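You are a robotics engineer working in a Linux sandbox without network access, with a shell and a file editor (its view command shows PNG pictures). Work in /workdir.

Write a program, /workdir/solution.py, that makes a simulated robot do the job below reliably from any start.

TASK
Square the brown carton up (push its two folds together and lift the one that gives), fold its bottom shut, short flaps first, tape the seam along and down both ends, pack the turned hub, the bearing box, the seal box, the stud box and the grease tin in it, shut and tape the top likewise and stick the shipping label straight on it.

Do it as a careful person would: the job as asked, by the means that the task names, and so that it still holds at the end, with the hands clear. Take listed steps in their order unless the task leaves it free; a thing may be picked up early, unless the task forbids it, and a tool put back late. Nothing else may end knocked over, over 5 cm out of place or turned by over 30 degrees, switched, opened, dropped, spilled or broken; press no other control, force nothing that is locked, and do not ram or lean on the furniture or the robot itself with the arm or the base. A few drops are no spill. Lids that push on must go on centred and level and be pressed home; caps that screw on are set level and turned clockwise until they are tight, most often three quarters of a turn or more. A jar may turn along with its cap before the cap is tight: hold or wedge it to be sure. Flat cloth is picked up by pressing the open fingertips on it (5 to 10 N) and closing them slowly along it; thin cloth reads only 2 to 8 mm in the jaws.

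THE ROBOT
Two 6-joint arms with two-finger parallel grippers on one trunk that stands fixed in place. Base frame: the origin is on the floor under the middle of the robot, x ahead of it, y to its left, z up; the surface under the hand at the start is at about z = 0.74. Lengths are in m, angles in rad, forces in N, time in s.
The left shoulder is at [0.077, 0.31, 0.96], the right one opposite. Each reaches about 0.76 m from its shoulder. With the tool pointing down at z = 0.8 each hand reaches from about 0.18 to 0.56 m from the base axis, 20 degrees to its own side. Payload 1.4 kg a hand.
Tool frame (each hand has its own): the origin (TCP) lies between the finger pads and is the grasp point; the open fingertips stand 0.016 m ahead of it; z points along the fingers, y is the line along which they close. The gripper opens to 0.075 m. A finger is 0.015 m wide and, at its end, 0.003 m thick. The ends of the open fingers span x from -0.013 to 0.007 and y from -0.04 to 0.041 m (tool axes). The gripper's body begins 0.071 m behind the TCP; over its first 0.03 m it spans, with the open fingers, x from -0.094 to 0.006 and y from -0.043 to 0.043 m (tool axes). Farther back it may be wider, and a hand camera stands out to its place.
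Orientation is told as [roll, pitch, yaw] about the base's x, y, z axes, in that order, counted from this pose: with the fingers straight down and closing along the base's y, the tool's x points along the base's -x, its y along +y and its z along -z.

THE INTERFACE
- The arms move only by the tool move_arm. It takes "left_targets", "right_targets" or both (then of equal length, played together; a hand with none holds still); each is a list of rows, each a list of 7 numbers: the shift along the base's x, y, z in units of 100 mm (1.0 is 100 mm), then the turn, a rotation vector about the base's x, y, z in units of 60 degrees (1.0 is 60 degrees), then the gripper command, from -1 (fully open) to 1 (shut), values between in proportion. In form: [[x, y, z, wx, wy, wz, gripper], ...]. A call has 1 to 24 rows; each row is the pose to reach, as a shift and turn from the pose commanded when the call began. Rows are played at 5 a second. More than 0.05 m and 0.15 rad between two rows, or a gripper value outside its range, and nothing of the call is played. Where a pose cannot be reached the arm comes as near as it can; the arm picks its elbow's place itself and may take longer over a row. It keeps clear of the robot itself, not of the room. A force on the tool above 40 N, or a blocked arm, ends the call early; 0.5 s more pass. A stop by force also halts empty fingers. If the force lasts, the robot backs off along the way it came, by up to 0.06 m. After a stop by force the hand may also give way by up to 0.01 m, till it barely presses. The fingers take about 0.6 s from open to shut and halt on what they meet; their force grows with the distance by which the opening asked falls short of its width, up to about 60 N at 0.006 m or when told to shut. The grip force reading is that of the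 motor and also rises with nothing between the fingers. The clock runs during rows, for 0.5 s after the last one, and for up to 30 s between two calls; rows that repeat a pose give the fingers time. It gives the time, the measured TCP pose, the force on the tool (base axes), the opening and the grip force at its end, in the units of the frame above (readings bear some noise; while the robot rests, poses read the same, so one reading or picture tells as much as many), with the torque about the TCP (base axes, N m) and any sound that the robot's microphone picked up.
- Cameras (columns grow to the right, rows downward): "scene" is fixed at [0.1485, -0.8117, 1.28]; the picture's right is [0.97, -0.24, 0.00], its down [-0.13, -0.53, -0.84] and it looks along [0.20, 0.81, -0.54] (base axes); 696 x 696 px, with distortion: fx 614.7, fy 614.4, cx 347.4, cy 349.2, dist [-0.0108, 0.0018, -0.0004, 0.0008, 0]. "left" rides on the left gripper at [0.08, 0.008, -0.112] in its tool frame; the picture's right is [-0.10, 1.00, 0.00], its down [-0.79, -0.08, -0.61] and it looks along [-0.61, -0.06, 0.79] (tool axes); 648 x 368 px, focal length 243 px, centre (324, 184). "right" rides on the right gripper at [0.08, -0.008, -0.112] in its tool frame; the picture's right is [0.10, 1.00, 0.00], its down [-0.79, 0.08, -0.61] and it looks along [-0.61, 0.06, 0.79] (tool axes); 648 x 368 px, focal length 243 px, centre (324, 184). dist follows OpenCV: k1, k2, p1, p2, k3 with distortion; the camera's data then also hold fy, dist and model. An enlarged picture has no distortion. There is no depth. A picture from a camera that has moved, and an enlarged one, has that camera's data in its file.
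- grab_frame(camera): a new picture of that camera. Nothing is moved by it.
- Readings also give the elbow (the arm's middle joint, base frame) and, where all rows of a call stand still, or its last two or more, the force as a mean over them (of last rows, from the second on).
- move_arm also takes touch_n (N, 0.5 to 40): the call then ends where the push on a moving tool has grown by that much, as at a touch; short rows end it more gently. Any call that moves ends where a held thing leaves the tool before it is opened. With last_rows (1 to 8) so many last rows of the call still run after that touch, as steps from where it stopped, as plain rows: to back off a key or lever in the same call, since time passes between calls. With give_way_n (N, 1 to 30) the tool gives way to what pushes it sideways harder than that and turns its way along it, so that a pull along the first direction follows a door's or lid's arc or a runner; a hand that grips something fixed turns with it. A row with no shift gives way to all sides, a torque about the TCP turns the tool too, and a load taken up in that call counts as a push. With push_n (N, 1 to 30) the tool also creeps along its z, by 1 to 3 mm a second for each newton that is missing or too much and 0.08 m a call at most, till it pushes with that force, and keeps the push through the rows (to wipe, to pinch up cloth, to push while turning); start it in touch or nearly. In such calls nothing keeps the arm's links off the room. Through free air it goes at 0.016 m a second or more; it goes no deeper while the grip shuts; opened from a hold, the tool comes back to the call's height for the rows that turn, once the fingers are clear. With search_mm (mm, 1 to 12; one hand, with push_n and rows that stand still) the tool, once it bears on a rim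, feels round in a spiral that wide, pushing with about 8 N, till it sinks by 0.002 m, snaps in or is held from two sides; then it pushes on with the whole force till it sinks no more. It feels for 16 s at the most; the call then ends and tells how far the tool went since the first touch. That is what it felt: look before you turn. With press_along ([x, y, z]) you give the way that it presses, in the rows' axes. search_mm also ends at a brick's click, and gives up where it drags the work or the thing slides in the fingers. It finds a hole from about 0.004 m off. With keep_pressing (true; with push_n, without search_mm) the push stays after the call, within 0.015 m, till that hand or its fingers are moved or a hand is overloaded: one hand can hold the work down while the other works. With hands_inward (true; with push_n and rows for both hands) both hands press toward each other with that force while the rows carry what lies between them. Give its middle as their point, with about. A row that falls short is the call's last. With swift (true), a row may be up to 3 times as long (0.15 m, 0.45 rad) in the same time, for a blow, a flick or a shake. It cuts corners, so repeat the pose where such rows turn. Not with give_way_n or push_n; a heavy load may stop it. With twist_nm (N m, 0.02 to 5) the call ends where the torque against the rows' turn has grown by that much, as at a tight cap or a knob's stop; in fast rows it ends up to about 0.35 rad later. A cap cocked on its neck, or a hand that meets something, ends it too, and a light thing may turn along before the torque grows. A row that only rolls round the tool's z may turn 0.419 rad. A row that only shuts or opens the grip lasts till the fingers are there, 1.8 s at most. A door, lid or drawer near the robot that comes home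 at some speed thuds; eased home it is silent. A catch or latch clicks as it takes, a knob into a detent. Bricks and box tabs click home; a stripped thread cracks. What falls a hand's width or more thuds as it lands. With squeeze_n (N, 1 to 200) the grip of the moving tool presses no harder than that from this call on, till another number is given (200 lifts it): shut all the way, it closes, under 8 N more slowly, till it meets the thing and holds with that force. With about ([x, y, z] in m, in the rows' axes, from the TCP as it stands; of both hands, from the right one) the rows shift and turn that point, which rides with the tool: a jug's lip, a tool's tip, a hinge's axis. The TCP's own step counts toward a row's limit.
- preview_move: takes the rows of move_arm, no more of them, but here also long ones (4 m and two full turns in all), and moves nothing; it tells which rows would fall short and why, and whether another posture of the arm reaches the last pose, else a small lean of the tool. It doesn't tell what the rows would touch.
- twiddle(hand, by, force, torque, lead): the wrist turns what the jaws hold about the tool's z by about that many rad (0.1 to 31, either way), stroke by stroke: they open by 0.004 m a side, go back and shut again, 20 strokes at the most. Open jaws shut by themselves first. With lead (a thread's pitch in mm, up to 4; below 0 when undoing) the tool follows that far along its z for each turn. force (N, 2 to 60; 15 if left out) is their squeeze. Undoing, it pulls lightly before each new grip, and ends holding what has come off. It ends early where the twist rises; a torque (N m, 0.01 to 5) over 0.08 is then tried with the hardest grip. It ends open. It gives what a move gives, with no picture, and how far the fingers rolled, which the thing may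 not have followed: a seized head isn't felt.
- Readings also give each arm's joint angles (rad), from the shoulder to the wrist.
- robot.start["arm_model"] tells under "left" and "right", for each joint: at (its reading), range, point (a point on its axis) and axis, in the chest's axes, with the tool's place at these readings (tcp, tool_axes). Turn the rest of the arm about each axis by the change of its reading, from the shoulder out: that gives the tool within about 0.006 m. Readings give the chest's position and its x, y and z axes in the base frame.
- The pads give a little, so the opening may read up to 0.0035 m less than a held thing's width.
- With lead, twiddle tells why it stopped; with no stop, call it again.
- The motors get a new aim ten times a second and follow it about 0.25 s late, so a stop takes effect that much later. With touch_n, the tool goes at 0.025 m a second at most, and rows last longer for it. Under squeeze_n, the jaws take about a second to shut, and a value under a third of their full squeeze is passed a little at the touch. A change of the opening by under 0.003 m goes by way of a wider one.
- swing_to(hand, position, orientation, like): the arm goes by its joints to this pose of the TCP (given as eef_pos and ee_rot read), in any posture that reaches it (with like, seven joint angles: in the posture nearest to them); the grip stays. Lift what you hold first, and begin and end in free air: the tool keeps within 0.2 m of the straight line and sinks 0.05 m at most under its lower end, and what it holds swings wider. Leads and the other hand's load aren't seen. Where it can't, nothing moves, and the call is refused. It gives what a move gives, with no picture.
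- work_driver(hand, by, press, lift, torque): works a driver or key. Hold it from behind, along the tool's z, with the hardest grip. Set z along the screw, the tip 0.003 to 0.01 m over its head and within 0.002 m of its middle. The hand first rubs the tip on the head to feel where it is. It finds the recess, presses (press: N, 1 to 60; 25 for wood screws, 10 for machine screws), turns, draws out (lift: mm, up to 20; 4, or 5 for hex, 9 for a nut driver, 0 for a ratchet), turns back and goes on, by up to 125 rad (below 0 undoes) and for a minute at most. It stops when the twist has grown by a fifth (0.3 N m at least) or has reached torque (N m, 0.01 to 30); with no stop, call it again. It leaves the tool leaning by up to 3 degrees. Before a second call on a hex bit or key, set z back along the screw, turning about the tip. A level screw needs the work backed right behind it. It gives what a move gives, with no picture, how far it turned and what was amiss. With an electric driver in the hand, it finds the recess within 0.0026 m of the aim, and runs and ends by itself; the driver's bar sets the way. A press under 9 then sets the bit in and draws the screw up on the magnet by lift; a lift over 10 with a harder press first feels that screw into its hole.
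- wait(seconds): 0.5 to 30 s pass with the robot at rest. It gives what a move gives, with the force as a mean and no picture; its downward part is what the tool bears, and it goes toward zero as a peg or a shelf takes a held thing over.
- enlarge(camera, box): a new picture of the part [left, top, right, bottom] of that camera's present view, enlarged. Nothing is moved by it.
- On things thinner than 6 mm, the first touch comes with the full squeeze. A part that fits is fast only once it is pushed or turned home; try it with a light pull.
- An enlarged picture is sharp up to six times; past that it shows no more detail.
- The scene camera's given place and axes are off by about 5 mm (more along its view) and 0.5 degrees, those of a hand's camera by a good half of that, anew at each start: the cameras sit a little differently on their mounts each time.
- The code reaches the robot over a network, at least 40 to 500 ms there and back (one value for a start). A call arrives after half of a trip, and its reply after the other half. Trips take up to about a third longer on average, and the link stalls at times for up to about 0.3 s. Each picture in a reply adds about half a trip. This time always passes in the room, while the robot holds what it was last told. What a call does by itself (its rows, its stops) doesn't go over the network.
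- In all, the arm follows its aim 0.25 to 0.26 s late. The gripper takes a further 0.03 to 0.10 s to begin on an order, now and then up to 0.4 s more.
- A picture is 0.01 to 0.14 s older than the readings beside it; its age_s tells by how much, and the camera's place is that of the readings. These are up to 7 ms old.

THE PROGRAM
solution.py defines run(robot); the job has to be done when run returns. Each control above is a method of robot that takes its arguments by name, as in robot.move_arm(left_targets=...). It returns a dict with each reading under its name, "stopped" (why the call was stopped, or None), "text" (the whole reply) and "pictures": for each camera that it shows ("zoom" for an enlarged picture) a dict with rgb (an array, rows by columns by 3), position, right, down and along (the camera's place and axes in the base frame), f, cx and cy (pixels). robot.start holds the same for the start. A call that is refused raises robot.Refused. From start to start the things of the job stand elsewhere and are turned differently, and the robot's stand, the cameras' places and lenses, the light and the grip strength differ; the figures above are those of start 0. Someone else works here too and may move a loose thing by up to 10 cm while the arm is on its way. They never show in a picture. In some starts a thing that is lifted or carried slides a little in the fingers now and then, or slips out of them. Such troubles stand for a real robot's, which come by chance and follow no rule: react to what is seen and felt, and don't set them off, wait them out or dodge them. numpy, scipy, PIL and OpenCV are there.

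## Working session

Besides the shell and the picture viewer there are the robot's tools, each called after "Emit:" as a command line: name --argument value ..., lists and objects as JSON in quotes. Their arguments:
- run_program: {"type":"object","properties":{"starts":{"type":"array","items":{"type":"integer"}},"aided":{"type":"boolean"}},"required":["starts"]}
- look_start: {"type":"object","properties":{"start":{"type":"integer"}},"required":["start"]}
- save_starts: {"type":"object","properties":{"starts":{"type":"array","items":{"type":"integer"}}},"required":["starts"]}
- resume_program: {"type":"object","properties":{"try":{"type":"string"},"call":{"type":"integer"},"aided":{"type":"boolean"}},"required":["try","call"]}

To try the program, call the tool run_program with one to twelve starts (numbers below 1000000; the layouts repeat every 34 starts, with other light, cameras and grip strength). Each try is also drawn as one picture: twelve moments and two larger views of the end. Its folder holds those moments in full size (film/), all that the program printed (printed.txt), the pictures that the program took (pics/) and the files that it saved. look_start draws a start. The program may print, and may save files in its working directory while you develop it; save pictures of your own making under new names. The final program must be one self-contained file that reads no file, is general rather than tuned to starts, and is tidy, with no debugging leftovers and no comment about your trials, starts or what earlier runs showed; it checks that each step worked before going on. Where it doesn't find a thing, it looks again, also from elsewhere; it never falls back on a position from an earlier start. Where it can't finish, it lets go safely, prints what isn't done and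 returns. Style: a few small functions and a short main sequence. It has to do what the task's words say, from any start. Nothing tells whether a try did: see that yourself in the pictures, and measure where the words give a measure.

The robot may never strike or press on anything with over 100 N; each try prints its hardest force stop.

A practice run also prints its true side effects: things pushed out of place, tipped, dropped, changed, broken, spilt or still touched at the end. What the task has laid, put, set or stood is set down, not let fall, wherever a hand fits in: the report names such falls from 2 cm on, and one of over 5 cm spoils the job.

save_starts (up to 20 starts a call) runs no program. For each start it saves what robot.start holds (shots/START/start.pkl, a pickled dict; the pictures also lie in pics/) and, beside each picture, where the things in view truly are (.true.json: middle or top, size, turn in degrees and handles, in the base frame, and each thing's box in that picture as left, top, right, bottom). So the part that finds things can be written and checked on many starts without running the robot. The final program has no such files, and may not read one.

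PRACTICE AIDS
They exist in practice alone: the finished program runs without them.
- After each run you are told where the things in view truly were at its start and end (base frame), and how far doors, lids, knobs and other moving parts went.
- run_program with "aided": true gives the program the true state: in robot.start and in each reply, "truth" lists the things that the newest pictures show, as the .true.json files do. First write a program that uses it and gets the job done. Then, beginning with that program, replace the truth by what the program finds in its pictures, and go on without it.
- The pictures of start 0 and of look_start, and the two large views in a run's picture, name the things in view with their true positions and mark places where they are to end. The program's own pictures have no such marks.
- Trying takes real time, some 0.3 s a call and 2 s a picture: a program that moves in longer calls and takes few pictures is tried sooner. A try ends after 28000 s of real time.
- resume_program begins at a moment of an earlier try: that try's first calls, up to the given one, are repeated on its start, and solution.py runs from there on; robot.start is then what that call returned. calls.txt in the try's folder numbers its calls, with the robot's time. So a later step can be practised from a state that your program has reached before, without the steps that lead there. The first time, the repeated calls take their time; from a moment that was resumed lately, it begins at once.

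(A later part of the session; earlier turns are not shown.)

```bash
cd /workdir && cat dev/tape.py dev/goods.py
```

```text
GUN_BALLS = np.array([(0.037 + 0.03 * c, 0.0085 + 0.03 * s, 0, 0.03) for s, c in map(sincos, range(0, 360, 45))]
                     + [(0.1415, -0.0505, z, 0.014) for z in (-0.014, 0.014)] + [(0.115, -0.025, 0, 0.027)]
                     + [(u, -0.017, 0, 0.018) for u in (-0.138, -0.11, -0.08, -0.05)])
ROLLER, GUN_MASS = vec(0.1415, -0.0505, 0), vec(0.03, 0, 0)
Grasp = namedtuple('Grasp', 'at R')
PLAIN = Grasp(vec(-0.045, -0.017, 0), facing(0, 30))
REVERSED = Grasp(vec(-0.057, -0.017, 0), facing(0, 15, 180))
ROLLER_WAY = ((0.165, -0.05, 90), (0.1, 0.016, 90), (0, 0.012, 85), (-0.075, 0.012, 40), (-0.13, 0.012, 32), (-0.12, -0.05, 32), (-0.175, -0.02, 70))


def grasp_aim(gun, grasp, up=0.0):
    return Aim(gun(*grasp.at[:2], GUN_HEIGHT + up), gun.R @ grasp.R, OPEN)


def hold_gun(rig, grasp):
    """From now on the right arm's aims place the roller."""
    rig.grasp, local = grasp, lambda p: (p - grasp.at) @ grasp.R
    rig.right.work_with(local(ROLLER), (4.2, local(GUN_MASS)), np.c_[local(GUN_BALLS[:, :3]), GUN_BALLS[:, 3]])


def see_grasp(rig):
    """Measure how the gun sits in the hand."""
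    R = rig.right
    axes = R.R @ rig.grasp.R.T
    pose = lambda x: (R.p + axes @ (x[:3] - Rot.from_rotvec(x[3:]).apply(rig.grasp.at)), axes @ Rot.from_rotvec(x[3:]).as_matrix())
    R.held = R.held[:0]
    views = [rig.eyes.close_up(pose(np.zeros(6))[0], 0.4)] + [rig.eyes.hand(arm) for arm in rig.arms]
    found = fit(views, lambda x: gun_solids(*pose(x)), np.zeros(6), vec(0.01, 0.005, 0.01, 0.04, 0.12, 0.04), (24, 16, 10, 6, 4, 3))
    at, axes = pose(found.numbers * (found.quality > 0.3))
    log('gun in hand q%.2f' % found.quality, found.numbers[:3] * 1000, np.degrees(found.numbers[3:]), 'err', TRUTH.get('red tape gun') and ((at - TRUTH['red tape gun']['centre']) * 1000).round())  # DEV
    hold_gun(rig, Grasp((R.p - at) @ axes, axes.T @ R.R))


def take_gun(rig, grasp):
    """Grip the lying gun by its handle and lift it."""
    R = rig.right
    R.work_with(np.zeros(3))
    before = rig.gun
    rig.travel({R: grasp_aim(before, grasp, 0.08)})
    if see_gun(rig, before).off(before) > 0.02:
        raise Upset('the tape gun has been moved')
    rig.follow({R: [grasp_aim(rig.gun, grasp, 0.03)]}, speed=0.1)
    rig.settle(R)
    rig.follow({R: [grasp_aim(rig.gun, grasp)]}, speed=0.1)
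    rig.settle(R)
    rig.go(R, grip=SHUT, hold=3)
    if not 0.012 < R.width < 0.03:
        rig.go(R, grip=OPEN, hold=2)
        raise Upset('the tape gun is not in the hand')
    hold_gun(rig, grasp)
    rig.blocks = {name: block for name, block in rig.blocks.items() if name not in ('roll', 'handle')}
    rig.shift(R, 0.07 * Z, speed=0.1)
    see_grasp(rig)


def lay_gun(rig, spot):
    """Set the gun down flat and let go."""
    R = rig.right
    lying = lambda up: Aim(spot(*ROLLER[:2], GUN_HEIGHT + up), spot.R @ rig.grasp.R)
    rig.travel({R: lying(0.07)})
    see_grasp(rig)
    rig.follow({R: [lying(0.015)]}, speed=0.1)
    rig.settle(R)
    rig.follow({R: [lying(0.0)]}, speed=0.05)
    R.work_with(np.zeros(3))
    rig.grasp = None
    rig.go(R, speed=0.05, spin=0.2)
    rig.go(R, grip=OPEN, hold=2)
    rig.shift(R, 0.08 * Z)
    R.work_with(FINGERTIP)
    see_gun(rig, spot)


def gun_rest(rig):
    """A place far to the right where the gun can be taken both ways."""
    R, near = rig.right, rig.others(('table', 'carton', 'roll', 'handle'))

    def eases(spot):
        yield 10 * (spot(-0.1)[0] - rig.low[0]) + 0.1
        yield 10 * gap(np.c_[spot(0, 0, GUN_HEIGHT) + GUN_BALLS[:, :3] @ spot.R.T, GUN_BALLS[:, 3]], near + [rig.carton.hull()])
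        yield from (rig.ease(R, grasp_aim(spot, grasp, up), near) for grasp in (REVERSED, PLAIN) for up in (0, 0.08))
    R.work_with(np.zeros(3))
    rests = [Spot((x, y), way) for y in np.arange(-0.72, -0.5, 0.02) for way in range(20, 80, 10) for x in rig.low[0] + vec(0.1, 0.07, 0.13)]
    rest, ease = best_of(rests, eases, 0.12)
    log('gun rest', rest.at, rest.heading, ease)  # DEV
    R.work_with(FINGERTIP)
    return rest


def move_gun(rig, spot):
    def step():
        if not rig.grasp:
            take_gun(rig, PLAIN)
        lay_gun(rig, spot)
    until(rig, 'move the tape gun', lambda: not rig.grasp and rig.gun.off(spot) < 0.025, step)


def roller_aim(rig, carton, u, z, dip, push=np.zeros(3)):
    """The aim for the roller at u along the seam and z over the top, the gun's head dipped by so many degrees."""
    return Aim(carton.spot(u, 0, carton.rim + 0.002 + z), carton.spot.R @ turn(Y, dip) @ turn(X, 90) @ rig.grasp.R, SHUT, push)


def astride_aim(carton, up, width, press=0.0, back=0.0):
    """The aim for the left hand with a finger on each long flap."""
    return Aim(carton.spot(-0.075 - back, 0, carton.rim + 0.002 + up), facing(carton.spot.heading, 40), jaws(width), -press * Z)


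def steadying_aim(carton, up=0.0, press=0.0, against=0.0):
    """The aim for the left hand on the far long flap, out of the gun's way."""
    return Aim(carton.spot(-0.035, 0.018, carton.rim + 0.002 + up), facing(carton.spot.heading - 60, 60, 45), SHUT, -press * Z - against * carton.spot.a)


def is_shut(carton):
    return min(carton.flaps[[0, 2]]) > 66


def hold_flaps(rig):
    """Press both long flaps flat with the left hand, while the gun waits at the right end."""
    L, R = rig.arms
    carton = arrive(rig, {L: astride_aim(rig.carton, 0.085, 0.075), R: roller_aim(rig, rig.carton, LONG / 2 + 0.06, -0.035, 90)})
    rig.settle(L)
    for step in (((0.045, 0.075), (0.03, 0.075, 5), (0.022, 0.066, 9)), ((0.012, 0.052, 13),), ((0.002, 0.03, 16),) * 2):
        rig.follow({L: [astride_aim(carton, *pose) for pose in step]}, speed=0.06)
    if not is_shut(see_carton(rig, carton.bent((0, 2), 89), carton.bent((0, 2), 55))) or L.at[2] > L.aim.at[2] + 0.009:
        raise Upset('the long flaps do not go down')


def run_tape(rig):
    """Run the roller up one end, along the seam and down the other end, and cut the tape there."""
    L, R = rig.arms
    carton, box, end = rig.carton, rig.carton.spot, (LONG + BOARD) / 2 + 0.012
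    a, height = box.a, carton.rim + 0.002

    def roll(poses, push, *free):
        for pose in poses:
            rig.follow({R: [roller_aim(rig, carton, *pose, push)]}, speed=0.05, spin=0.4)
            rig.steer(R, box.n, *free)
            log('gun', ((R.at - box(0, 0, height)) @ box.R * 1000).round(), (R.force @ box.R).round(), rig.reply.get('heard', ''))  # DEV

    rig.follow({R: [roller_aim(rig, carton, end + 0.018, -0.05, 90)]}, speed=0.06)
    see_grasp(rig)
    rig.follow({R: [roller_aim(rig, carton, end + 0.01, -0.05, 90)]}, speed=0.06)
    rig.settle(R, within=0.003)
    roll([(end, z, 90) for z in (-0.05, -0.03, -0.012)], -6 * a, Z)
    roll([(end, 0.004, 90), (end - 0.012, 0.016, 90)], -1.5 * a)
    rig.follow({L: [astride_aim(carton, 0.002, 0.03, 13)]})
    roll([(end - 0.02, 0.012, 90)], -4 * Z, a)
    roll([(u, 0.012, 85) for u in (0.08, 0.055, 0.03, 0.0)], -8 * Z, a)
    shot(rig, 'half', box(0, 0, height), .35)  # DEV
    rig.follow({L: [astride_aim(carton, 0.005, 0.03), astride_aim(carton, 0.035, 0.03, 0, 0.01), Aim(box(-0.1, 0.09, height + 0.05), steadying_aim(carton).R),
                    Aim(box(-0.03, 0.12, height + 0.05), grip=SHUT)]}, speed=0.12)
    roll([(-0.025, 0.012, 70), (-0.05, 0.012, 55), (-0.075, 0.012, 40)], -8 * Z, a)
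    roll([(-0.09, 0.012, 32), (-0.1, 0.012, 32)], -8 * Z, a)
    roll([(-0.1, 0.014, 32), (-end - 0.01, 0.012, 32)], 0 * a, a, Z)
    rig.follow({L: [steadying_aim(carton, 0.025)]}, speed=0.12)
    rig.settle(L, within=0.003)
    rig.follow({L: [steadying_aim(carton, 0, 15)]}, speed=0.05)
    shot(rig, 'steady', box(0, 0, height), .35)  # DEV
    roll([(-end - 0.01, -0.004, 32), (-end - 0.006, -0.014, 32)], 0 * a, a, Z)
    roll([(-end, -0.014, 32)], 3 * a, Z)
    rig.follow({L: [steadying_aim(carton, 0, 15, 3)]}, speed=0.05)
    roll([(-end, z, 32) for z in (-0.016, -0.028, -0.04, -0.052)], 6.5 * a, Z)
    shot(rig, 'finish', box(-end, 0, height), .25)  # DEV
    roll([(-end, -0.054, 48), (-end - 0.004, -0.054, 58)], 4 * a, Z)
    rig.follow({L: [steadying_aim(carton, 0, 15)], R: [roller_aim(rig, carton, -end - 0.01, -0.054, 62)]}, speed=0.05)
    roll([(-end - 0.03, -0.05, 65), (-end - 0.06, -0.02, 70), (-end - 0.06, 0.04, 70)], 0 * a)
    rig.follow({L: [steadying_aim(carton, 0.004), steadying_aim(carton, 0.05)]}, speed=0.1)
    see_carton(rig, carton.bent((0, 2), 90), carton.bent((0, 2), 50))


def is_taped(rig):
    """Whether the long flaps stay down and the tape is seen along the seam and down both ends."""
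    L, box, top = rig.left, rig.carton.spot, rig.carton.rim + 0.002
    if rig.grasp or not is_shut(rig.carton):
        return False
    rig.travel({L: Aim(box(-0.15, 0.07, top + 0.09), facing(box.heading - 20, 30), OPEN)})
    box = see_carton(rig).spot
    views = [rig.eyes.close_up(box(0, 0, top), 0.35), rig.eyes.hand(L)]
    stretches = [([box(u, 0, top) for u in np.linspace(-0.09, 0.09, 10)], Z)]
    stretches += [([box(end * (LONG + BOARD) / 2, 0, top - z) for z in (0.016, 0.026, 0.036)], end * box.a) for end in (1, -1)]
    return min([taped_share(views, np.array(points), normal, box.n) for points, normal in stretches]) > 0.85


def tape(rig):
    def step():
        park(rig, rig.left)
        move_gun(rig, rig.gun_rest)
        fold_longs(rig)
        bring(rig, rig.taping)
        park(rig, rig.left)
        take_gun(rig, REVERSED)
        hold_flaps(rig)
        run_tape(rig)
        park(rig, rig.left)
        move_gun(rig, rig.gun_rest)
    until(rig, 'tape the seam', lambda: is_taped(rig), step, 4)


Berth = namedtuple('Berth', 'u v z way lean tilt')
BERTHS = {'turned hub': Berth(0, -0.025, 0.003, 180, 0, 0), 'bearing box': Berth(0.07, 0.006, 0.006, 0, 30, 7),
          'seal box': Berth(-0.068, 0.006, 0.006, 180, 30, 7), 'stud box': Berth(0, 0.037, 0.005, 180, 0, 16),
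          'grease tin': Berth(0.002, 0.027, 0.034, 180, 0, 7)}
WEIGHTS = {'turned hub': 1.8, 'bearing box': 1.2, 'seal box': 0.7, 'stud box': 1.2, 'grease tin': 0.7}
LEANS = (0, 20, 35, 46)


def girth(name):
    return 0.037 if name == 'turned hub' else GOODS[name][1]


def grip_aim(name, spot, lean, up=0.0, slack=0.023):
    """The aim for a hand round a good; the jaws close across the spot's heading."""
    faced = facing(spot.heading, lean)
    return Aim(spot(0, 0, up + (0.032 if name == 'turned hub' else 0.024)) + faced @ FINGERTIP, faced, jaws(girth(name) + slack))


def holds(name, spot, skews=(0,)):
    """The spot with all headings at which a hand can close on the good."""
    ways = range(0, 360, 20 if name in ROUND else 180 if name == 'stud box' else 90)
    return [spot.moved(degrees=way + skew) for skew in (skews[:1] if name in ROUND else skews) for way in ways]


def handy(rig, arm, name, spots, lean):
    """Of these spots, the first at which an arm can easily hold a good; and that ease."""
    near, loose = rig.others([name]), rig.others([name, 'table'])

    def eases(spot):
        low = grip_aim(name, spot, lean)
        yield from (rig.ease(arm, aim, near) for aim in (low, grip_aim(name, spot, lean, 0.07)))
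        yield 10 * gap(arm.balls(arm.solve(*arm.tool(low))[0], low.grip)[-2:], loose)
    return best_of(spots, eases, 0.1)


def taking(rig, arm, name, leans):
    """The easiest hold and lean with which an arm can take a good where it stands; and that ease."""
    def eases(way):
        yield handy(rig, arm, name, [way[0]], way[1])[1] - 0.002 * way[2]
    ways = [(spot, lean, abs(skew)) for skew in (0, 15, -15) for lean in leans for spot in holds(name, rig.goods[name], (skew,))]
    (spot, lean, _), ease = best_of(ways, eases, 0.1)
    return spot, lean, ease


def free_spots(rig, name, favoured, taboo=()):
    """Places for a good, well apart from all else, the nearest to a favoured one first."""
    places = within(table_places(0.025), rig.low + 0.045, rig.high - 0.045)
    blocks = rig.others((name, 'table', 'leaflet')) + list(taboo)
    places = [at for at in places if at[1] > -0.2 and gap(np.r_[at, 0.06][None], blocks) > 0]
    return [Spot(at, 0) for at in sorted(places, key=lambda at: np.linalg.norm(at[:2] - favoured))]


def take_good(rig, arm, name, spot, lean):
    before = rig.goods[name]
    park(rig, rig.arms[arm is rig.left])
    rig.travel({arm: grip_aim(name, spot, lean, 0.07)})
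    now = see_good(rig, name, before, arm)
    spot = min(holds(name, now if name not in ROUND else Spot(now.at, spot.heading), (0, 15, -15)), key=spot.off)
    if np.linalg.norm(now.at - before.at) > 0.02:
        raise Upset(f'the {name} has been moved')
    for up in (0.03, 0.0):
        rig.follow({arm: [grip_aim(name, spot, lean, up)]}, speed=0.1)
        rig.settle(arm, within=0.002)
    rig.go(arm, grip=SHUT, hold=3)
    log('grip', name, arm.width)  # DEV
    if abs(arm.width + 0.002 - girth(name)) > 0.006:
        raise Upset(f'the {name} is not in the hand')
    arm.work_with(FINGERTIP, (WEIGHTS[name], np.zeros(3)), (0, 0, 0.005, 0.035))
    rig.carried = name, spot, lean
    del rig.blocks[name]
    rig.shift(arm, 0.07 * Z, speed=0.12)
    log('grip sag', (arm.at - arm.aim.at) * 1000)  # DEV


def put_good(rig, arm, aim, over):
    """Lower the held good by aims that are given for a height and a slack of the jaws, and let it go."""
    shut = lambda up: aim(up, 0)._replace(grip=SHUT)
    for up in (over, 0.012):
        rig.follow({arm: [shut(up)]}, speed=0.1)
        rig.settle(arm, within=0.002)
    rig.follow({arm: [shut(-0.003)]}, speed=0.04, hold=1)
    log('down', (arm.at - shut(0).at) * 1000)  # DEV
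    arm.work_with(FINGERTIP)
    rig.follow({arm: [aim(0, 0)._replace(grip=SHUT)]})
    rig.follow({arm: [aim(0, 0.013)]}, hold=2)
    rig.follow({arm: [aim(0.035, 0.013), aim(over + 0.03, 0.013)]}, speed=0.1)


def set_down(rig, arm, place=None):
    """Set the held good down on a place, or else where it was taken."""
    name, taken, lean = rig.carried
    place = place or taken
    rig.travel({arm: grip_aim(name, place, lean, 0.07)._replace(grip=SHUT)})
    put_good(rig, arm, lambda up, slack: grip_aim(name, place, lean, up, slack), 0.04)
    see_good(rig, name, place, arm)


def move_good(rig, arm, name, targets):
    """Have an arm take a good to the first of some spots that it reaches well."""
    def eases(lean):
        yield taking(rig, arm, name, [lean])[2]
        yield handy(rig, arm, name, places, lean)[1]
    places = [spot for target in targets for spot in holds(name, target)]
    lean, ease = best_of(LEANS, eases, 0.1)
    log('move', arm.name, name, lean, round(ease, 2))  # DEV
    place = handy(rig, arm, name, places, lean)[0]
    take_good(rig, arm, name, *taking(rig, arm, name, [lean])[:2])
    set_down(rig, arm, place)


def relay_spots(rig, arm, name, leans):
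    """A few spots at which an arm could take a good with ease."""
    spots = []
    for free in free_spots(rig, name, (rig.low[0] + 0.08, 0.02))[:40]:
        way = heading(free.at - arm.shoulder)
        found = [handy(rig, arm, name, [free.moved(degrees=way + by) for by in (0, 30, -30, 60, -60, 90, -90)], lean) for lean in leans]
        spots += [spot for spot, ease in found if ease > 0.06][:1]
        if len(spots) > 5:
            break
    return spots


def hand_over(rig, arm, name, leans):
    """Tells whether an arm can take a good with one of these leans; if not, the good is moved to where it can."""
    if taking(rig, arm, name, leans)[2] > 0.05:
        return True
    mover = max(rig.arms, key=lambda mover: taking(rig, mover, name, LEANS)[2])
    move_good(rig, mover, name, relay_spots(rig, arm, name, leans))
    return False


def berth_aim(carton, name, up, slack):
    u, v, z, way, lean, tilt = BERTHS[name]
    spot, tilted = carton.spot.moved(u, v, way), turn(carton.spot.a, tilt)
    aim = grip_aim(name, spot, lean, 0, slack)
    rise = z + up + abs(sincos(tilt)[0]) * GOODS[name][1] / 2
    return Aim(spot(0, 0, rise) + tilted @ (aim.at - spot.at), tilted @ aim.R, aim.grip)


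def pack_good(rig, name):
    R, lean = rig.right, BERTHS[name].lean
    if not len(R.held):
        if len(rig.left.held):
            set_down(rig, rig.left)
        until(rig, 'spread the short flaps', lambda: max(rig.carton.flaps[[1, 3]]) < -22, lambda: spread_short(rig), 3)
        bring(rig, rig.folding)
        if not hand_over(rig, R, name, [lean]):
            return
        take_good(rig, R, name, *taking(rig, R, name, [lean])[:2])
    rig.travel({R: berth_aim(rig.carton, name, 0.19 - BERTHS[name].z, 0)._replace(grip=SHUT)})
    carton = see_carton(rig)
    put_good(rig, R, lambda up, slack: berth_aim(carton, name, up, slack), 0.15 - BERTHS[name].z)
    del rig.goods[name]
    rig.eyes.hand(R); log('shot', last_pic(), TRUTH.get(name) and (((TRUTH[name]['centre'] - carton.spot.at) @ carton.spot.R * 1000).round(), TRUTH[name].get('tilt')))  # DEV


def pack(rig):
    for name in BERTHS:
        until(rig, f'pack the {name}', lambda: name not in rig.goods, lambda: pack_good(rig, name), 6)


def stow(rig, zones):
    """Put the goods out of the zones in which the carton is to be worked, and within reach of the left hand."""
    L = rig.left

    def step(name):
        for arm in rig.arms:
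            if len(arm.held):
                set_down(rig, arm)
        if hand_over(rig, L, name, LEANS):
            move_good(rig, L, name, free_spots(rig, name, (0.36, 0.2), zones))

    def clear(name):
        return name in rig.blocks and clearance([rig.blocks[name]], zones) > 0.002 and np.linalg.norm((rig.goods[name].at - L.shoulder)[:2]) < 0.665

    for name in sorted(GOODS, key=lambda name: rig.goods[name].at[0]):
        until(rig, f'move the {name} aside', lambda: clear(name), lambda: step(name))
```

```bash
cd /workdir && cat dev/shapes.py dev/look.py dev/see.py
```

```text
GOODS = {'turned hub': (0.052, 0.052, 0.03), 'bearing box': (0.052, 0.052, 0.02), 'seal box': (0.052, 0.052, 0.022),
         'stud box': (0.07, 0.042, 0.028), 'grease tin': (0.05, 0.05, 0.026)}
PAINT = {'stud box': 'yellow', 'seal box': 'green', 'bearing box': 'blue', 'grease tin': 'red', 'turned hub': 'grey'}
ROUND = ('turned hub', 'grease tin')
LONG, WIDE, HIGH, FLAP, BOARD = 0.21, 0.15, 0.092, 0.0755, 0.003
GUN_HEIGHT, LABEL_HEIGHT, LABEL_BERTH = 0.028, 0.075, 0.039
ORIGIN = Spot((0, 0), 0)


class Carton(namedtuple('Carton', 'spot standing wall flaps')):
    """Where the carton's middle is, whether it stands on an end, and the angles of its walls and flaps.

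    The flaps go near, right, far, left: first those on top, or toward the robot while it lies, then the others."""

    def boards(self):
        sine, cosine = sincos(self.wall)
        long, short = LONG * X, WIDE * (cosine * X + sine * Z)
        corners = (0 * X, long, long + short, short) + 0.004 * max(cosine, 0) ** 2 * np.outer((0, 0, 1, 1), Z)
        boards = []
        for k, side in enumerate((long, short, -long, -short)):
            along, length, half = unit(side), np.linalg.norm(side), HIGH / 2 - 0.003 * (k % 2)
            inward = np.cross(along, Y)
            middle = corners[k] + (side - long - short) / 2
            boards.append(Block(middle, np.c_[along, Y, inward], vec(length / 2 + BOARD / 2, half, BOARD / 2)))
            for end, angle in ((-Y, self.flaps[k]), (Y, self.flaps[k + 4])):
                out = sincos(angle)[1] * end + sincos(angle)[0] * inward
                boards.append(Block(middle + half * end + out * FLAP / 2, np.c_[along, out, np.cross(along, out)],
                                    vec(length / 2 - 0.002, FLAP / 2, BOARD / 2)))
        R, at = self.spot.R @ turn(X, -90 * self.standing), self.spot(0, 0, self.middle)
        return [Block(at + R @ board.at, R @ board.R, board.half) for board in boards]

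    def solids(self):
        return [(cuboid(board), 'brown') for board in self.boards()]

    @property
    def middle(self):
        if not self.standing:
            return (WIDE * sincos(self.wall)[0] + BOARD) / 2
        return HIGH / 2 + (BOARD / 2 if self.flaps[4] > 45 else FLAP)

    @property
    def rim(self):
        return self.middle + HIGH / 2

    @property
    def base(self):
        """The spot of the wall on which it lies."""
        return self.spot.moved(-WIDE / 2 * sincos(self.wall)[1])

    def opened(self, wall):
        return self._replace(spot=self.base.moved(WIDE / 2 * sincos(wall)[1]), wall=wall)

    def rolled(self, spot):
        return Carton(spot, not self.standing, 90, np.roll(self.flaps, 4 * self.standing))

    def hull(self):
        corners = (np.vstack([cuboid(board) for board in self.boards()]) - self.spot.at) @ self.spot.R
        low, high = corners.min(axis=0), corners.max(axis=0)
        return Block(self.spot(*(low + high) / 2), self.spot.R, (high - low) / 2)

    def variants(self):
        """The shapes that it may have taken."""
        if not self.standing:
            return [self.opened(wall) for wall in (2, 15, 45, 75, 110)]
        return [self.bent((1, 3), short).bent((0, 2), long) for short, long in ((-35, 0), (0, 0), (50, 0), (88, 0), (90, 50), (90, 90))]

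    def bent(self, which, angle):
        flaps = self.flaps.copy()
        flaps[list(which)] = angle
        return self._replace(flaps=flaps)


def flat_carton(base):
    return Carton(base, False, 90, np.zeros(8)).opened(2.0)


def good_solids(name, spot):
    if name == 'grease tin':
        return [(drum(spot, 0.025, 0.016, 0.026), 'red')]
    if name == 'turned hub':
        return [(drum(spot, 0.0265, 0.005, 0.009), 'thing'), (drum(spot, 0.0185, 0.009, 0.03), 'thing')]
    return [(cuboid(spot.block(GOODS[name])), 'thing')]


def gun_solids(at, R):
    """The tape gun with its middle at a point, its length along R's x and its roll's axis along R's z."""
    parts = [(drum(ORIGIN, 0.054, -0.022, 0.026, 0.037, 0.0085), 'brown'),
             (drum(ORIGIN, 0.036, 0.0262, 0.027, 0.037, 0.0085), 'red'),
             (drum(ORIGIN, 0.012, -0.023, 0.025, 0.1415, -0.0505), 'thing'),
             (cuboid(Block(ORIGIN(-0.09, -0.017, 0.001), ORIGIN.R, vec(0.063, 0.0095, 0.015))), 'red')]
    return [(at + (points - ORIGIN.at) @ R.T, colour) for points, colour in parts]


def lying_gun(spot):
    return gun_solids(spot(0, 0, GUN_HEIGHT), spot.R)


def label_solids(spot):
    """The label, and the feeder that it juts out of."""
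    return [(cuboid(Block(spot(0, 0, LABEL_HEIGHT), spot.R, vec(0.05, 0.032, 0.0003))), 'white'),
            (cuboid(spot.block((0.108, 0.11, 0.073), 0.035)), 'thing')]
def ring(radius, z, count=8):
    return np.array([ORIGIN(radius * c, radius * s, z) for s, c in map(sincos, np.arange(count) * 360 / count)])


def inside(solids):
    """A few points well within each solid, with its colour."""
    few = lambda points: points[::2] if len(points) == 8 else points[1::6]
    return [(0.7 * few(points) + 0.3 * points.mean(axis=0), colour) for points, colour in solids]


def coloured(views, points, colour):
    """How surely these points have a colour, by all views that show them."""
    total = seen = 0.0
    for view in views:
        weight = view.sees(points)
        total, seen = total + weight * sample(view.share(colour), view.project(points)), seen + weight
    return total / (seen + 0.3)


def search(views, probes, places, headings):
    """The spot, of these places and headings, at which most probes (points and their colour) are right, and its score."""
    scores = [np.mean([np.log(0.05 + coloured(views, places[:, None] + (points - ORIGIN.at) @ turn(Z, way).T, colour).mean(axis=1))
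                       for points, colour in probes], axis=0) for way in headings]
    k, j = np.unravel_index(np.argmax(scores), np.shape(scores))
    return Spot(places[j], headings[k]), float(np.exp(scores[k][j]))


def around(spot, reach, step):
    """Places on the table round a spot."""
    shifts = np.arange(-round(reach / step), round(reach / step) + 1) * step
    return spot.at + np.array([(x, y, 0) for x in shifts for y in shifts if np.hypot(x, y) <= reach + step / 2])


def table_places(step):
    return np.array([(x, y, TABLE) for x in np.arange(0.2, 0.78, step) for y in np.arange(-0.8, 0.52, step)])


def clear_of(places, blocks):
    """The places that lie on none of these blocks."""
    for at, R, half in blocks:
        places = places[(np.abs((places - at) @ R)[:, :2] > half[:2] + 0.015).any(axis=1)]
    return places


def find(views, probes, solids, places, headings, turns=(0,)):
    """Where a thing stands: its colours lead to it and its outline has to fit. None if it is not seen."""
    for _ in range(4):
        start, score = search(views, probes, places, headings)
        start, score = search(views, probes, around(start, 0.012, 0.004), start.heading + vec(-7, 0, 7)[:len(headings)])
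        found = max((fit(views, lambda x: solids(Spot(x, x[2])), vec(*start.at[:2], start.heading + by),
                         vec(0.02, 0.02, 20), (10, 6, 4, 3, 3)) for by in turns), key=lambda found: found.quality)
        log('find', found.numbers, 'score %.2f q %.2f' % (score, found.quality))  # DEV
        if score > 0.35 and found.quality > 0.4:
            return Spot(found.numbers, found.numbers[2])
        places = clear_of(places, [start.block((0.03, 0.03, 0.03))])
    return None


def find_good(views, name, places):
    height = GOODS[name][2]
    rim = ring(0.015, height) if name in ROUND else np.vstack([ring(0.026, height), ring(0.024, 0.006)])
    probes = [(rim, PAINT[name]), (ring(0.014, height), 'thing')] + [(ring(0.045, 0), 'table')] * (name == 'turned hub')
    turns = [0] if name in ROUND else range(0, 180 if name == 'stud box' else 90, 30)
    return find(views, probes, lambda spot: good_solids(name, spot), places, [0], turns)


def find_gun(views, places, headings):
    probes = inside(lying_gun(ORIGIN))[1::2] + [(ring(0.046, 0.054) + (0.037, 0.0085, 0), 'brown')]
    return find(views, probes, lying_gun, places, headings)


def find_label(views, places, headings):
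    paper = np.array([ORIGIN(u, v, LABEL_HEIGHT) for u in (-0.04, 0.0, 0.04) for v in (-0.024, 0.024)])
    beside = np.array([ORIGIN(u, v, 0.07) for u, v in ((0, -0.043), (0, 0.043), (0.04, -0.043), (0.04, 0.043), (0.065, 0))])
    return find(views, [(paper, 'white'), (beside, 'dark')], label_solids, places, headings)


def free_table(views, flat, things):
    """The least and greatest x and y of the table in front of the leaflet."""
    xs, ys = np.arange(0.15, 0.85, 0.004), np.arange(-0.95, 0.65, 0.01)
    places = np.array([[(x, y, TABLE) for y in ys] for x in xs])
    bare = np.all([(np.abs((places - at) @ R)[..., :2] > half[:2] + 0.01).any(axis=2) for at, R, half in things], axis=0)
    blue, near = coloured(views, places, 'table'), bare & (np.abs(ys - flat.at[1] - 0.05) < 0.35)
    rows = (blue * near).sum(axis=1) / near.sum(axis=1)
    edge = xs[np.argmax(rows[3:] - rows[:-3]) + 2]
    white = ((coloured(views, places, 'white') > 0.5) & near).sum(axis=1)
    sides = ys[blue[(xs > edge) & (xs < edge + 0.3)].mean(axis=0) > 0.3]
    return vec(edge, sides.min()), vec(min(xs[(white > 5) & (xs > edge + 0.25)], default=0.85), sides.max())


def within(places, low, high):
    return places[((places[:, :2] > low) & (places[:, :2] < high)).all(axis=1)]


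def find_flat(views):
    """The flat carton, and what its outline tells of the cameras' errors."""
    flat = flat_carton(ORIGIN)._replace(spot=ORIGIN)
    spot, _ = search(views, [(np.vstack([points for points, _ in inside(flat.solids())])[::2], 'brown')],
                     table_places(0.025), range(-135, -44, 15))
    found = fit(views, lambda x: flat._replace(spot=Spot(x, x[2])).solids(), vec(*spot.at[:2], spot.heading),
                vec(0.03, 0.03, 15), (36, 26, 18, 12, 8, 5, 3, 3), CAMERA_DOUBT)
    return flat._replace(spot=Spot(found.numbers, found.numbers[2])), found


def fit_carton(views, carton, loose=True):
    """The carton adjusted to the pictures, and the share of its outline that they show."""
    if min(carton.flaps[[0, 2]]) > 40:
        carton, loose = carton.bent((1, 3), 90), loose * np.array([True, False, True, False])
    made = lambda x: carton._replace(spot=Spot(x, x[2]), wall=max(x[3], 0.5), flaps=np.r_[x[4:], carton.flaps[4:]])
    found = fit(views, lambda x: made(x).solids(), vec(*carton.spot.at[:2], carton.spot.heading, carton.wall, *carton.flaps[:4]),
                vec(0.02, 0.02, 10, 10, *np.where(loose * carton.standing, [20] * 4, 1.5)), (24, 16, 10, 6, 4, 3))
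    return made(found.numbers), found.quality


def find_carton(views, guesses, loose):
    """The guess that fits best; if none does, the carton is sought farther afield. None if it is not seen."""
    carton, quality = max((fit_carton(views, guess, loose) for guess in guesses), key=lambda found: found[1])
    log('carton q %.2f' % quality)  # DEV
    if quality < 0.6:
        points = np.vstack([points for points, _ in inside(carton._replace(spot=ORIGIN).solids())])[::2]
        spot = search(views, [(points, 'brown')], around(guesses[0].spot, 0.13, 0.015),
                      guesses[0].spot.heading + np.arange(-30, 31, 10))[0]
        carton, quality = max([(carton, quality)] + [fit_carton(views, guess._replace(spot=spot), loose) for guess in guesses]
                              + [fit_carton(views, guess) for guess in guesses[0].variants()],
                              key=lambda found: found[1])
        log('carton sought q %.2f' % quality)  # DEV
    return carton if quality > 0.45 else None


def fit_label(views, guess, z, droop, doubt):
    """The spot of a loose label whose near end is at a height, and the share of its outline that the views show."""
    def sheet(x):
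        spot = Spot(x, x[2])
        R = spot.R @ turn(Y, x[4])
        return [(cuboid(Block(spot(-0.035, 0, x[3]) + 0.035 * R[:, 0], R, vec(0.05, 0.032, 0.0003))), 'white')]
    found = fit(views, sheet, vec(*guess.at[:2], guess.heading, z, droop), vec(0.008, 0.008, 8, 0.003, doubt), (28, 18, 10, 6, 4, 3))
    return Spot(found.numbers, found.numbers[2]), found.quality


def taped_share(views, points, normal, across):
    """The share of these points of the carton at which a strip is redder than the card to both sides of it."""
    best = np.zeros(len(points))
    for view in views:
        band = lambda offsets: points[:, None] + np.outer(offsets, across)
        red = lambda offsets: sample(view.tint[..., 0], view.project(band(offsets))).mean(axis=1)
        seen = view.sees(band((-0.04, 0, 0.04))).min(axis=1) * (unit(view.at - points[0]) @ normal > 0.15)
        best = np.maximum(best, seen * np.min([red(side * vec(0.005, 0.01)) - red(side * vec(0.04, 0.05)) for side in (1, -1)], axis=0))
    log('note tape', (100 * best).round().astype(int))  # DEV
    return np.mean(best > 0.03)


LOOKOUTS = (((0.30, 0.22, 0.99, -5, 0, 0), (0.28, -0.52, 0.98, -15, 0, 0)),
            ((0.42, 0.16, 0.95, -65, 15, 0), (0.38, -0.42, 0.95, 60, 15, 0)),
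            ((0.33, 0.02, 0.95, -35, 15, 35), (0.32, -0.30, 0.93, 0, 25, -30)),
            ((0.30, 0.30, 1.00, 0, 10, 0), (0.32, -0.06, 0.97, 25, 5, -10)))


def look_round(rig, up=0.0):
    """Views of the whole table from several sides; a hand that holds something stays where it is."""
    views = []
    for poses in LOOKOUTS:
        free = {arm: Aim(vec(*pose[:3]) + up * Z, facing(*pose[3:]), OPEN) for arm, pose in zip(rig.arms, poses) if not len(arm.held)}
        rig.travel(free)
        views += [rig.eyes.hand(arm) for arm in free]
    return views + [rig.eyes.fixed()]


def seek(rig, what, finder, at, arms):
    """What a finder makes of the views from here, or else of views from all round."""
    for up in (None, 0.06, 0.1):
        views = look_round(rig, up) if up else [rig.eyes.close_up(at)] + [rig.eyes.hand(arm) for arm in arms]
        for view in views * (what != 'carton'):
            view.hide(cuboid(rig.blocks['carton']))
        found = finder(views)
        if found is not None:
            return found
    raise Stuck(f'the {what} is not to be seen')


def note_carton(rig, carton):
    rig.carton, rig.blocks['carton'] = carton, carton.hull()
    check_carton(rig)  # DEV
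    return carton


def see_carton(rig, *guesses):
    guesses = guesses or (rig.carton,)
    middle, loose = guesses[0].spot(0, 0, guesses[0].middle), np.any([guess.flaps[:4] != rig.carton.flaps[:4] for guess in guesses], axis=0)
    return note_carton(rig, seek(rig, 'carton', lambda views: find_carton(views, guesses, loose), middle, rig.arms))


def note_gun(rig, gun):
    rig.gun = gun
    rig.blocks.update(roll=gun.block((0.17, 0.125, 0.06), 0.068), handle=gun.block((0.14, 0.024, 0.046), -0.085, -0.017))
    check_spot(rig, 'red tape gun', gun)  # DEV
    return gun


def see_gun(rig, guess):
    finder = lambda views: find_gun(views, around(guess, 0.13, 0.015), guess.heading + np.arange(-45, 46, 15))
    return note_gun(rig, seek(rig, 'tape gun', finder, guess.at, [rig.right]))


def note_label(rig, label):
    rig.label = label
    rig.blocks.update(feeder=label.block((0.115, 0.118, 0.076), 0.036), label=Block(label(-0.035, 0, 0.073), label.R, vec(0.017, 0.033, 0.006)))
    check_spot(rig, 'shipping label', label.moved(degrees=-90))  # DEV
    return label


def see_label(rig, guess):
    finder = lambda views: find_label(views, around(guess, 0.12, 0.012), guess.heading + np.arange(-30, 31, 15))
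    return note_label(rig, seek(rig, 'label', finder, guess.at, [rig.left]))


def label_views(rig, at):
    held, rig.left.held = rig.left.held, rig.left.held[:0]
    views = [rig.eyes.close_up(at, 0.3), rig.eyes.hand(rig.right)]
    rig.left.held = held
    return views


def see_held_label(rig, guess, z):
    """Where the label hangs over the table, as the left hand holds its near end at a height."""
    label, quality = fit_label(label_views(rig, guess(0, 0, z)), guess, z, 26, 8)
    log('note held label q%.2f' % quality, ((label.at - guess.at) @ guess.R * 1000).round(), round(label.heading - guess.heading, 1)); check_spot(rig, 'shipping label', label.moved(degrees=-90))  # DEV
    if quality < 0.25:
        rig.left.work_with(FINGERTIP)
        raise Upset('the label is not in the hand')
    return label


def see_laid_label(rig):
    guess, z = see_carton(rig).spot.moved(0, LABEL_BERTH), rig.carton.rim + 0.002
    label, quality = fit_label(label_views(rig, guess(0, 0, z)), guess, z, 0, 1)
    log('note laid label q%.2f' % quality, ((label.at - guess.at) @ guess.R * 1000).round(), round(label.heading - guess.heading, 1), TRUTH.get('shipping label'), TRUTH.get('brown carton', {}).get('yaw'))  # DEV
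    if quality < 0.3:
        raise Stuck('the label is not to be seen on the carton')
    return label


def note_good(rig, name, spot):
    rig.goods[name], rig.blocks[name] = spot, spot.block(GOODS[name])
    check_spot(rig, name, spot)  # DEV
    return spot


def open_places(rig, places, but=()):
    """Those of the places that lie on the free table and on no known thing."""
    return clear_of(within(places, rig.low + 0.015, rig.high - (0.045, 0.015)), rig.others(('table', 'label', *but)))


def see_good(rig, name, guess, arm):
    def finder(views):
        places = around(guess, 0.13, 0.008) if len(views) < 4 else table_places(0.012)
        return find_good(views, name, open_places(rig, places, [name]))
    return note_good(rig, name, seek(rig, name, finder, guess.at, [arm]))


def take_stock(rig, views):
    """Set the cameras and arms right by the flat carton's outline and find all things; tells whether all were found."""
    carton, found = find_flat(views)
    log('flat q %.2f' % found.quality)  # DEV
    if found.quality < 0.55:
        return False
    views = rig.eyes.learn(found.errors, views)
    rig.note(rig.reply)
    for arm in rig.arms:
        arm.reset(OPEN)
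    gun = find_gun(views, table_places(0.02), range(-180, 180, 20))
    label = find_label(views, table_places(0.015), range(-45, 46, 15))
    if gun is None or label is None:
        return False
    note_carton(rig, carton), note_gun(rig, gun), note_label(rig, label)
    rig.low, rig.high = free_table(views, carton.spot, [carton.hull(), label.block((0.15, 0.12, 0.07), 0.02)])
    rig.blocks['table'] = Block(vec(rig.low[0] + 0.4, 0, TABLE - 0.1), np.eye(3), vec(0.4, 1, 0.1))
    rig.blocks['leaflet'] = Block(vec(rig.high[0] + 0.145, 0, TABLE + 0.1), turn(Y, 20), vec(0.1, 1, 0.18))
    log('table', rig.low, rig.high)  # DEV
    for name in PAINT:
        spot = find_good(views, name, open_places(rig, table_places(0.012), [name]))
        if spot is None:
            return False
        note_good(rig, name, spot)
    return True


def survey(rig):
    first = [rig.eyes.view(rig.robot.start['pictures'][name], arm) for name, arm in (('scene', None), ('left', rig.left), ('right', rig.right))]
    if not (take_stock(rig, first + look_round(rig)) or any(take_stock(rig, look_round(rig, up)) for up in (0.0, 0.04))):
        raise Stuck('not all things of the job are to be seen')
    rig.gun_home = rig.gun
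```

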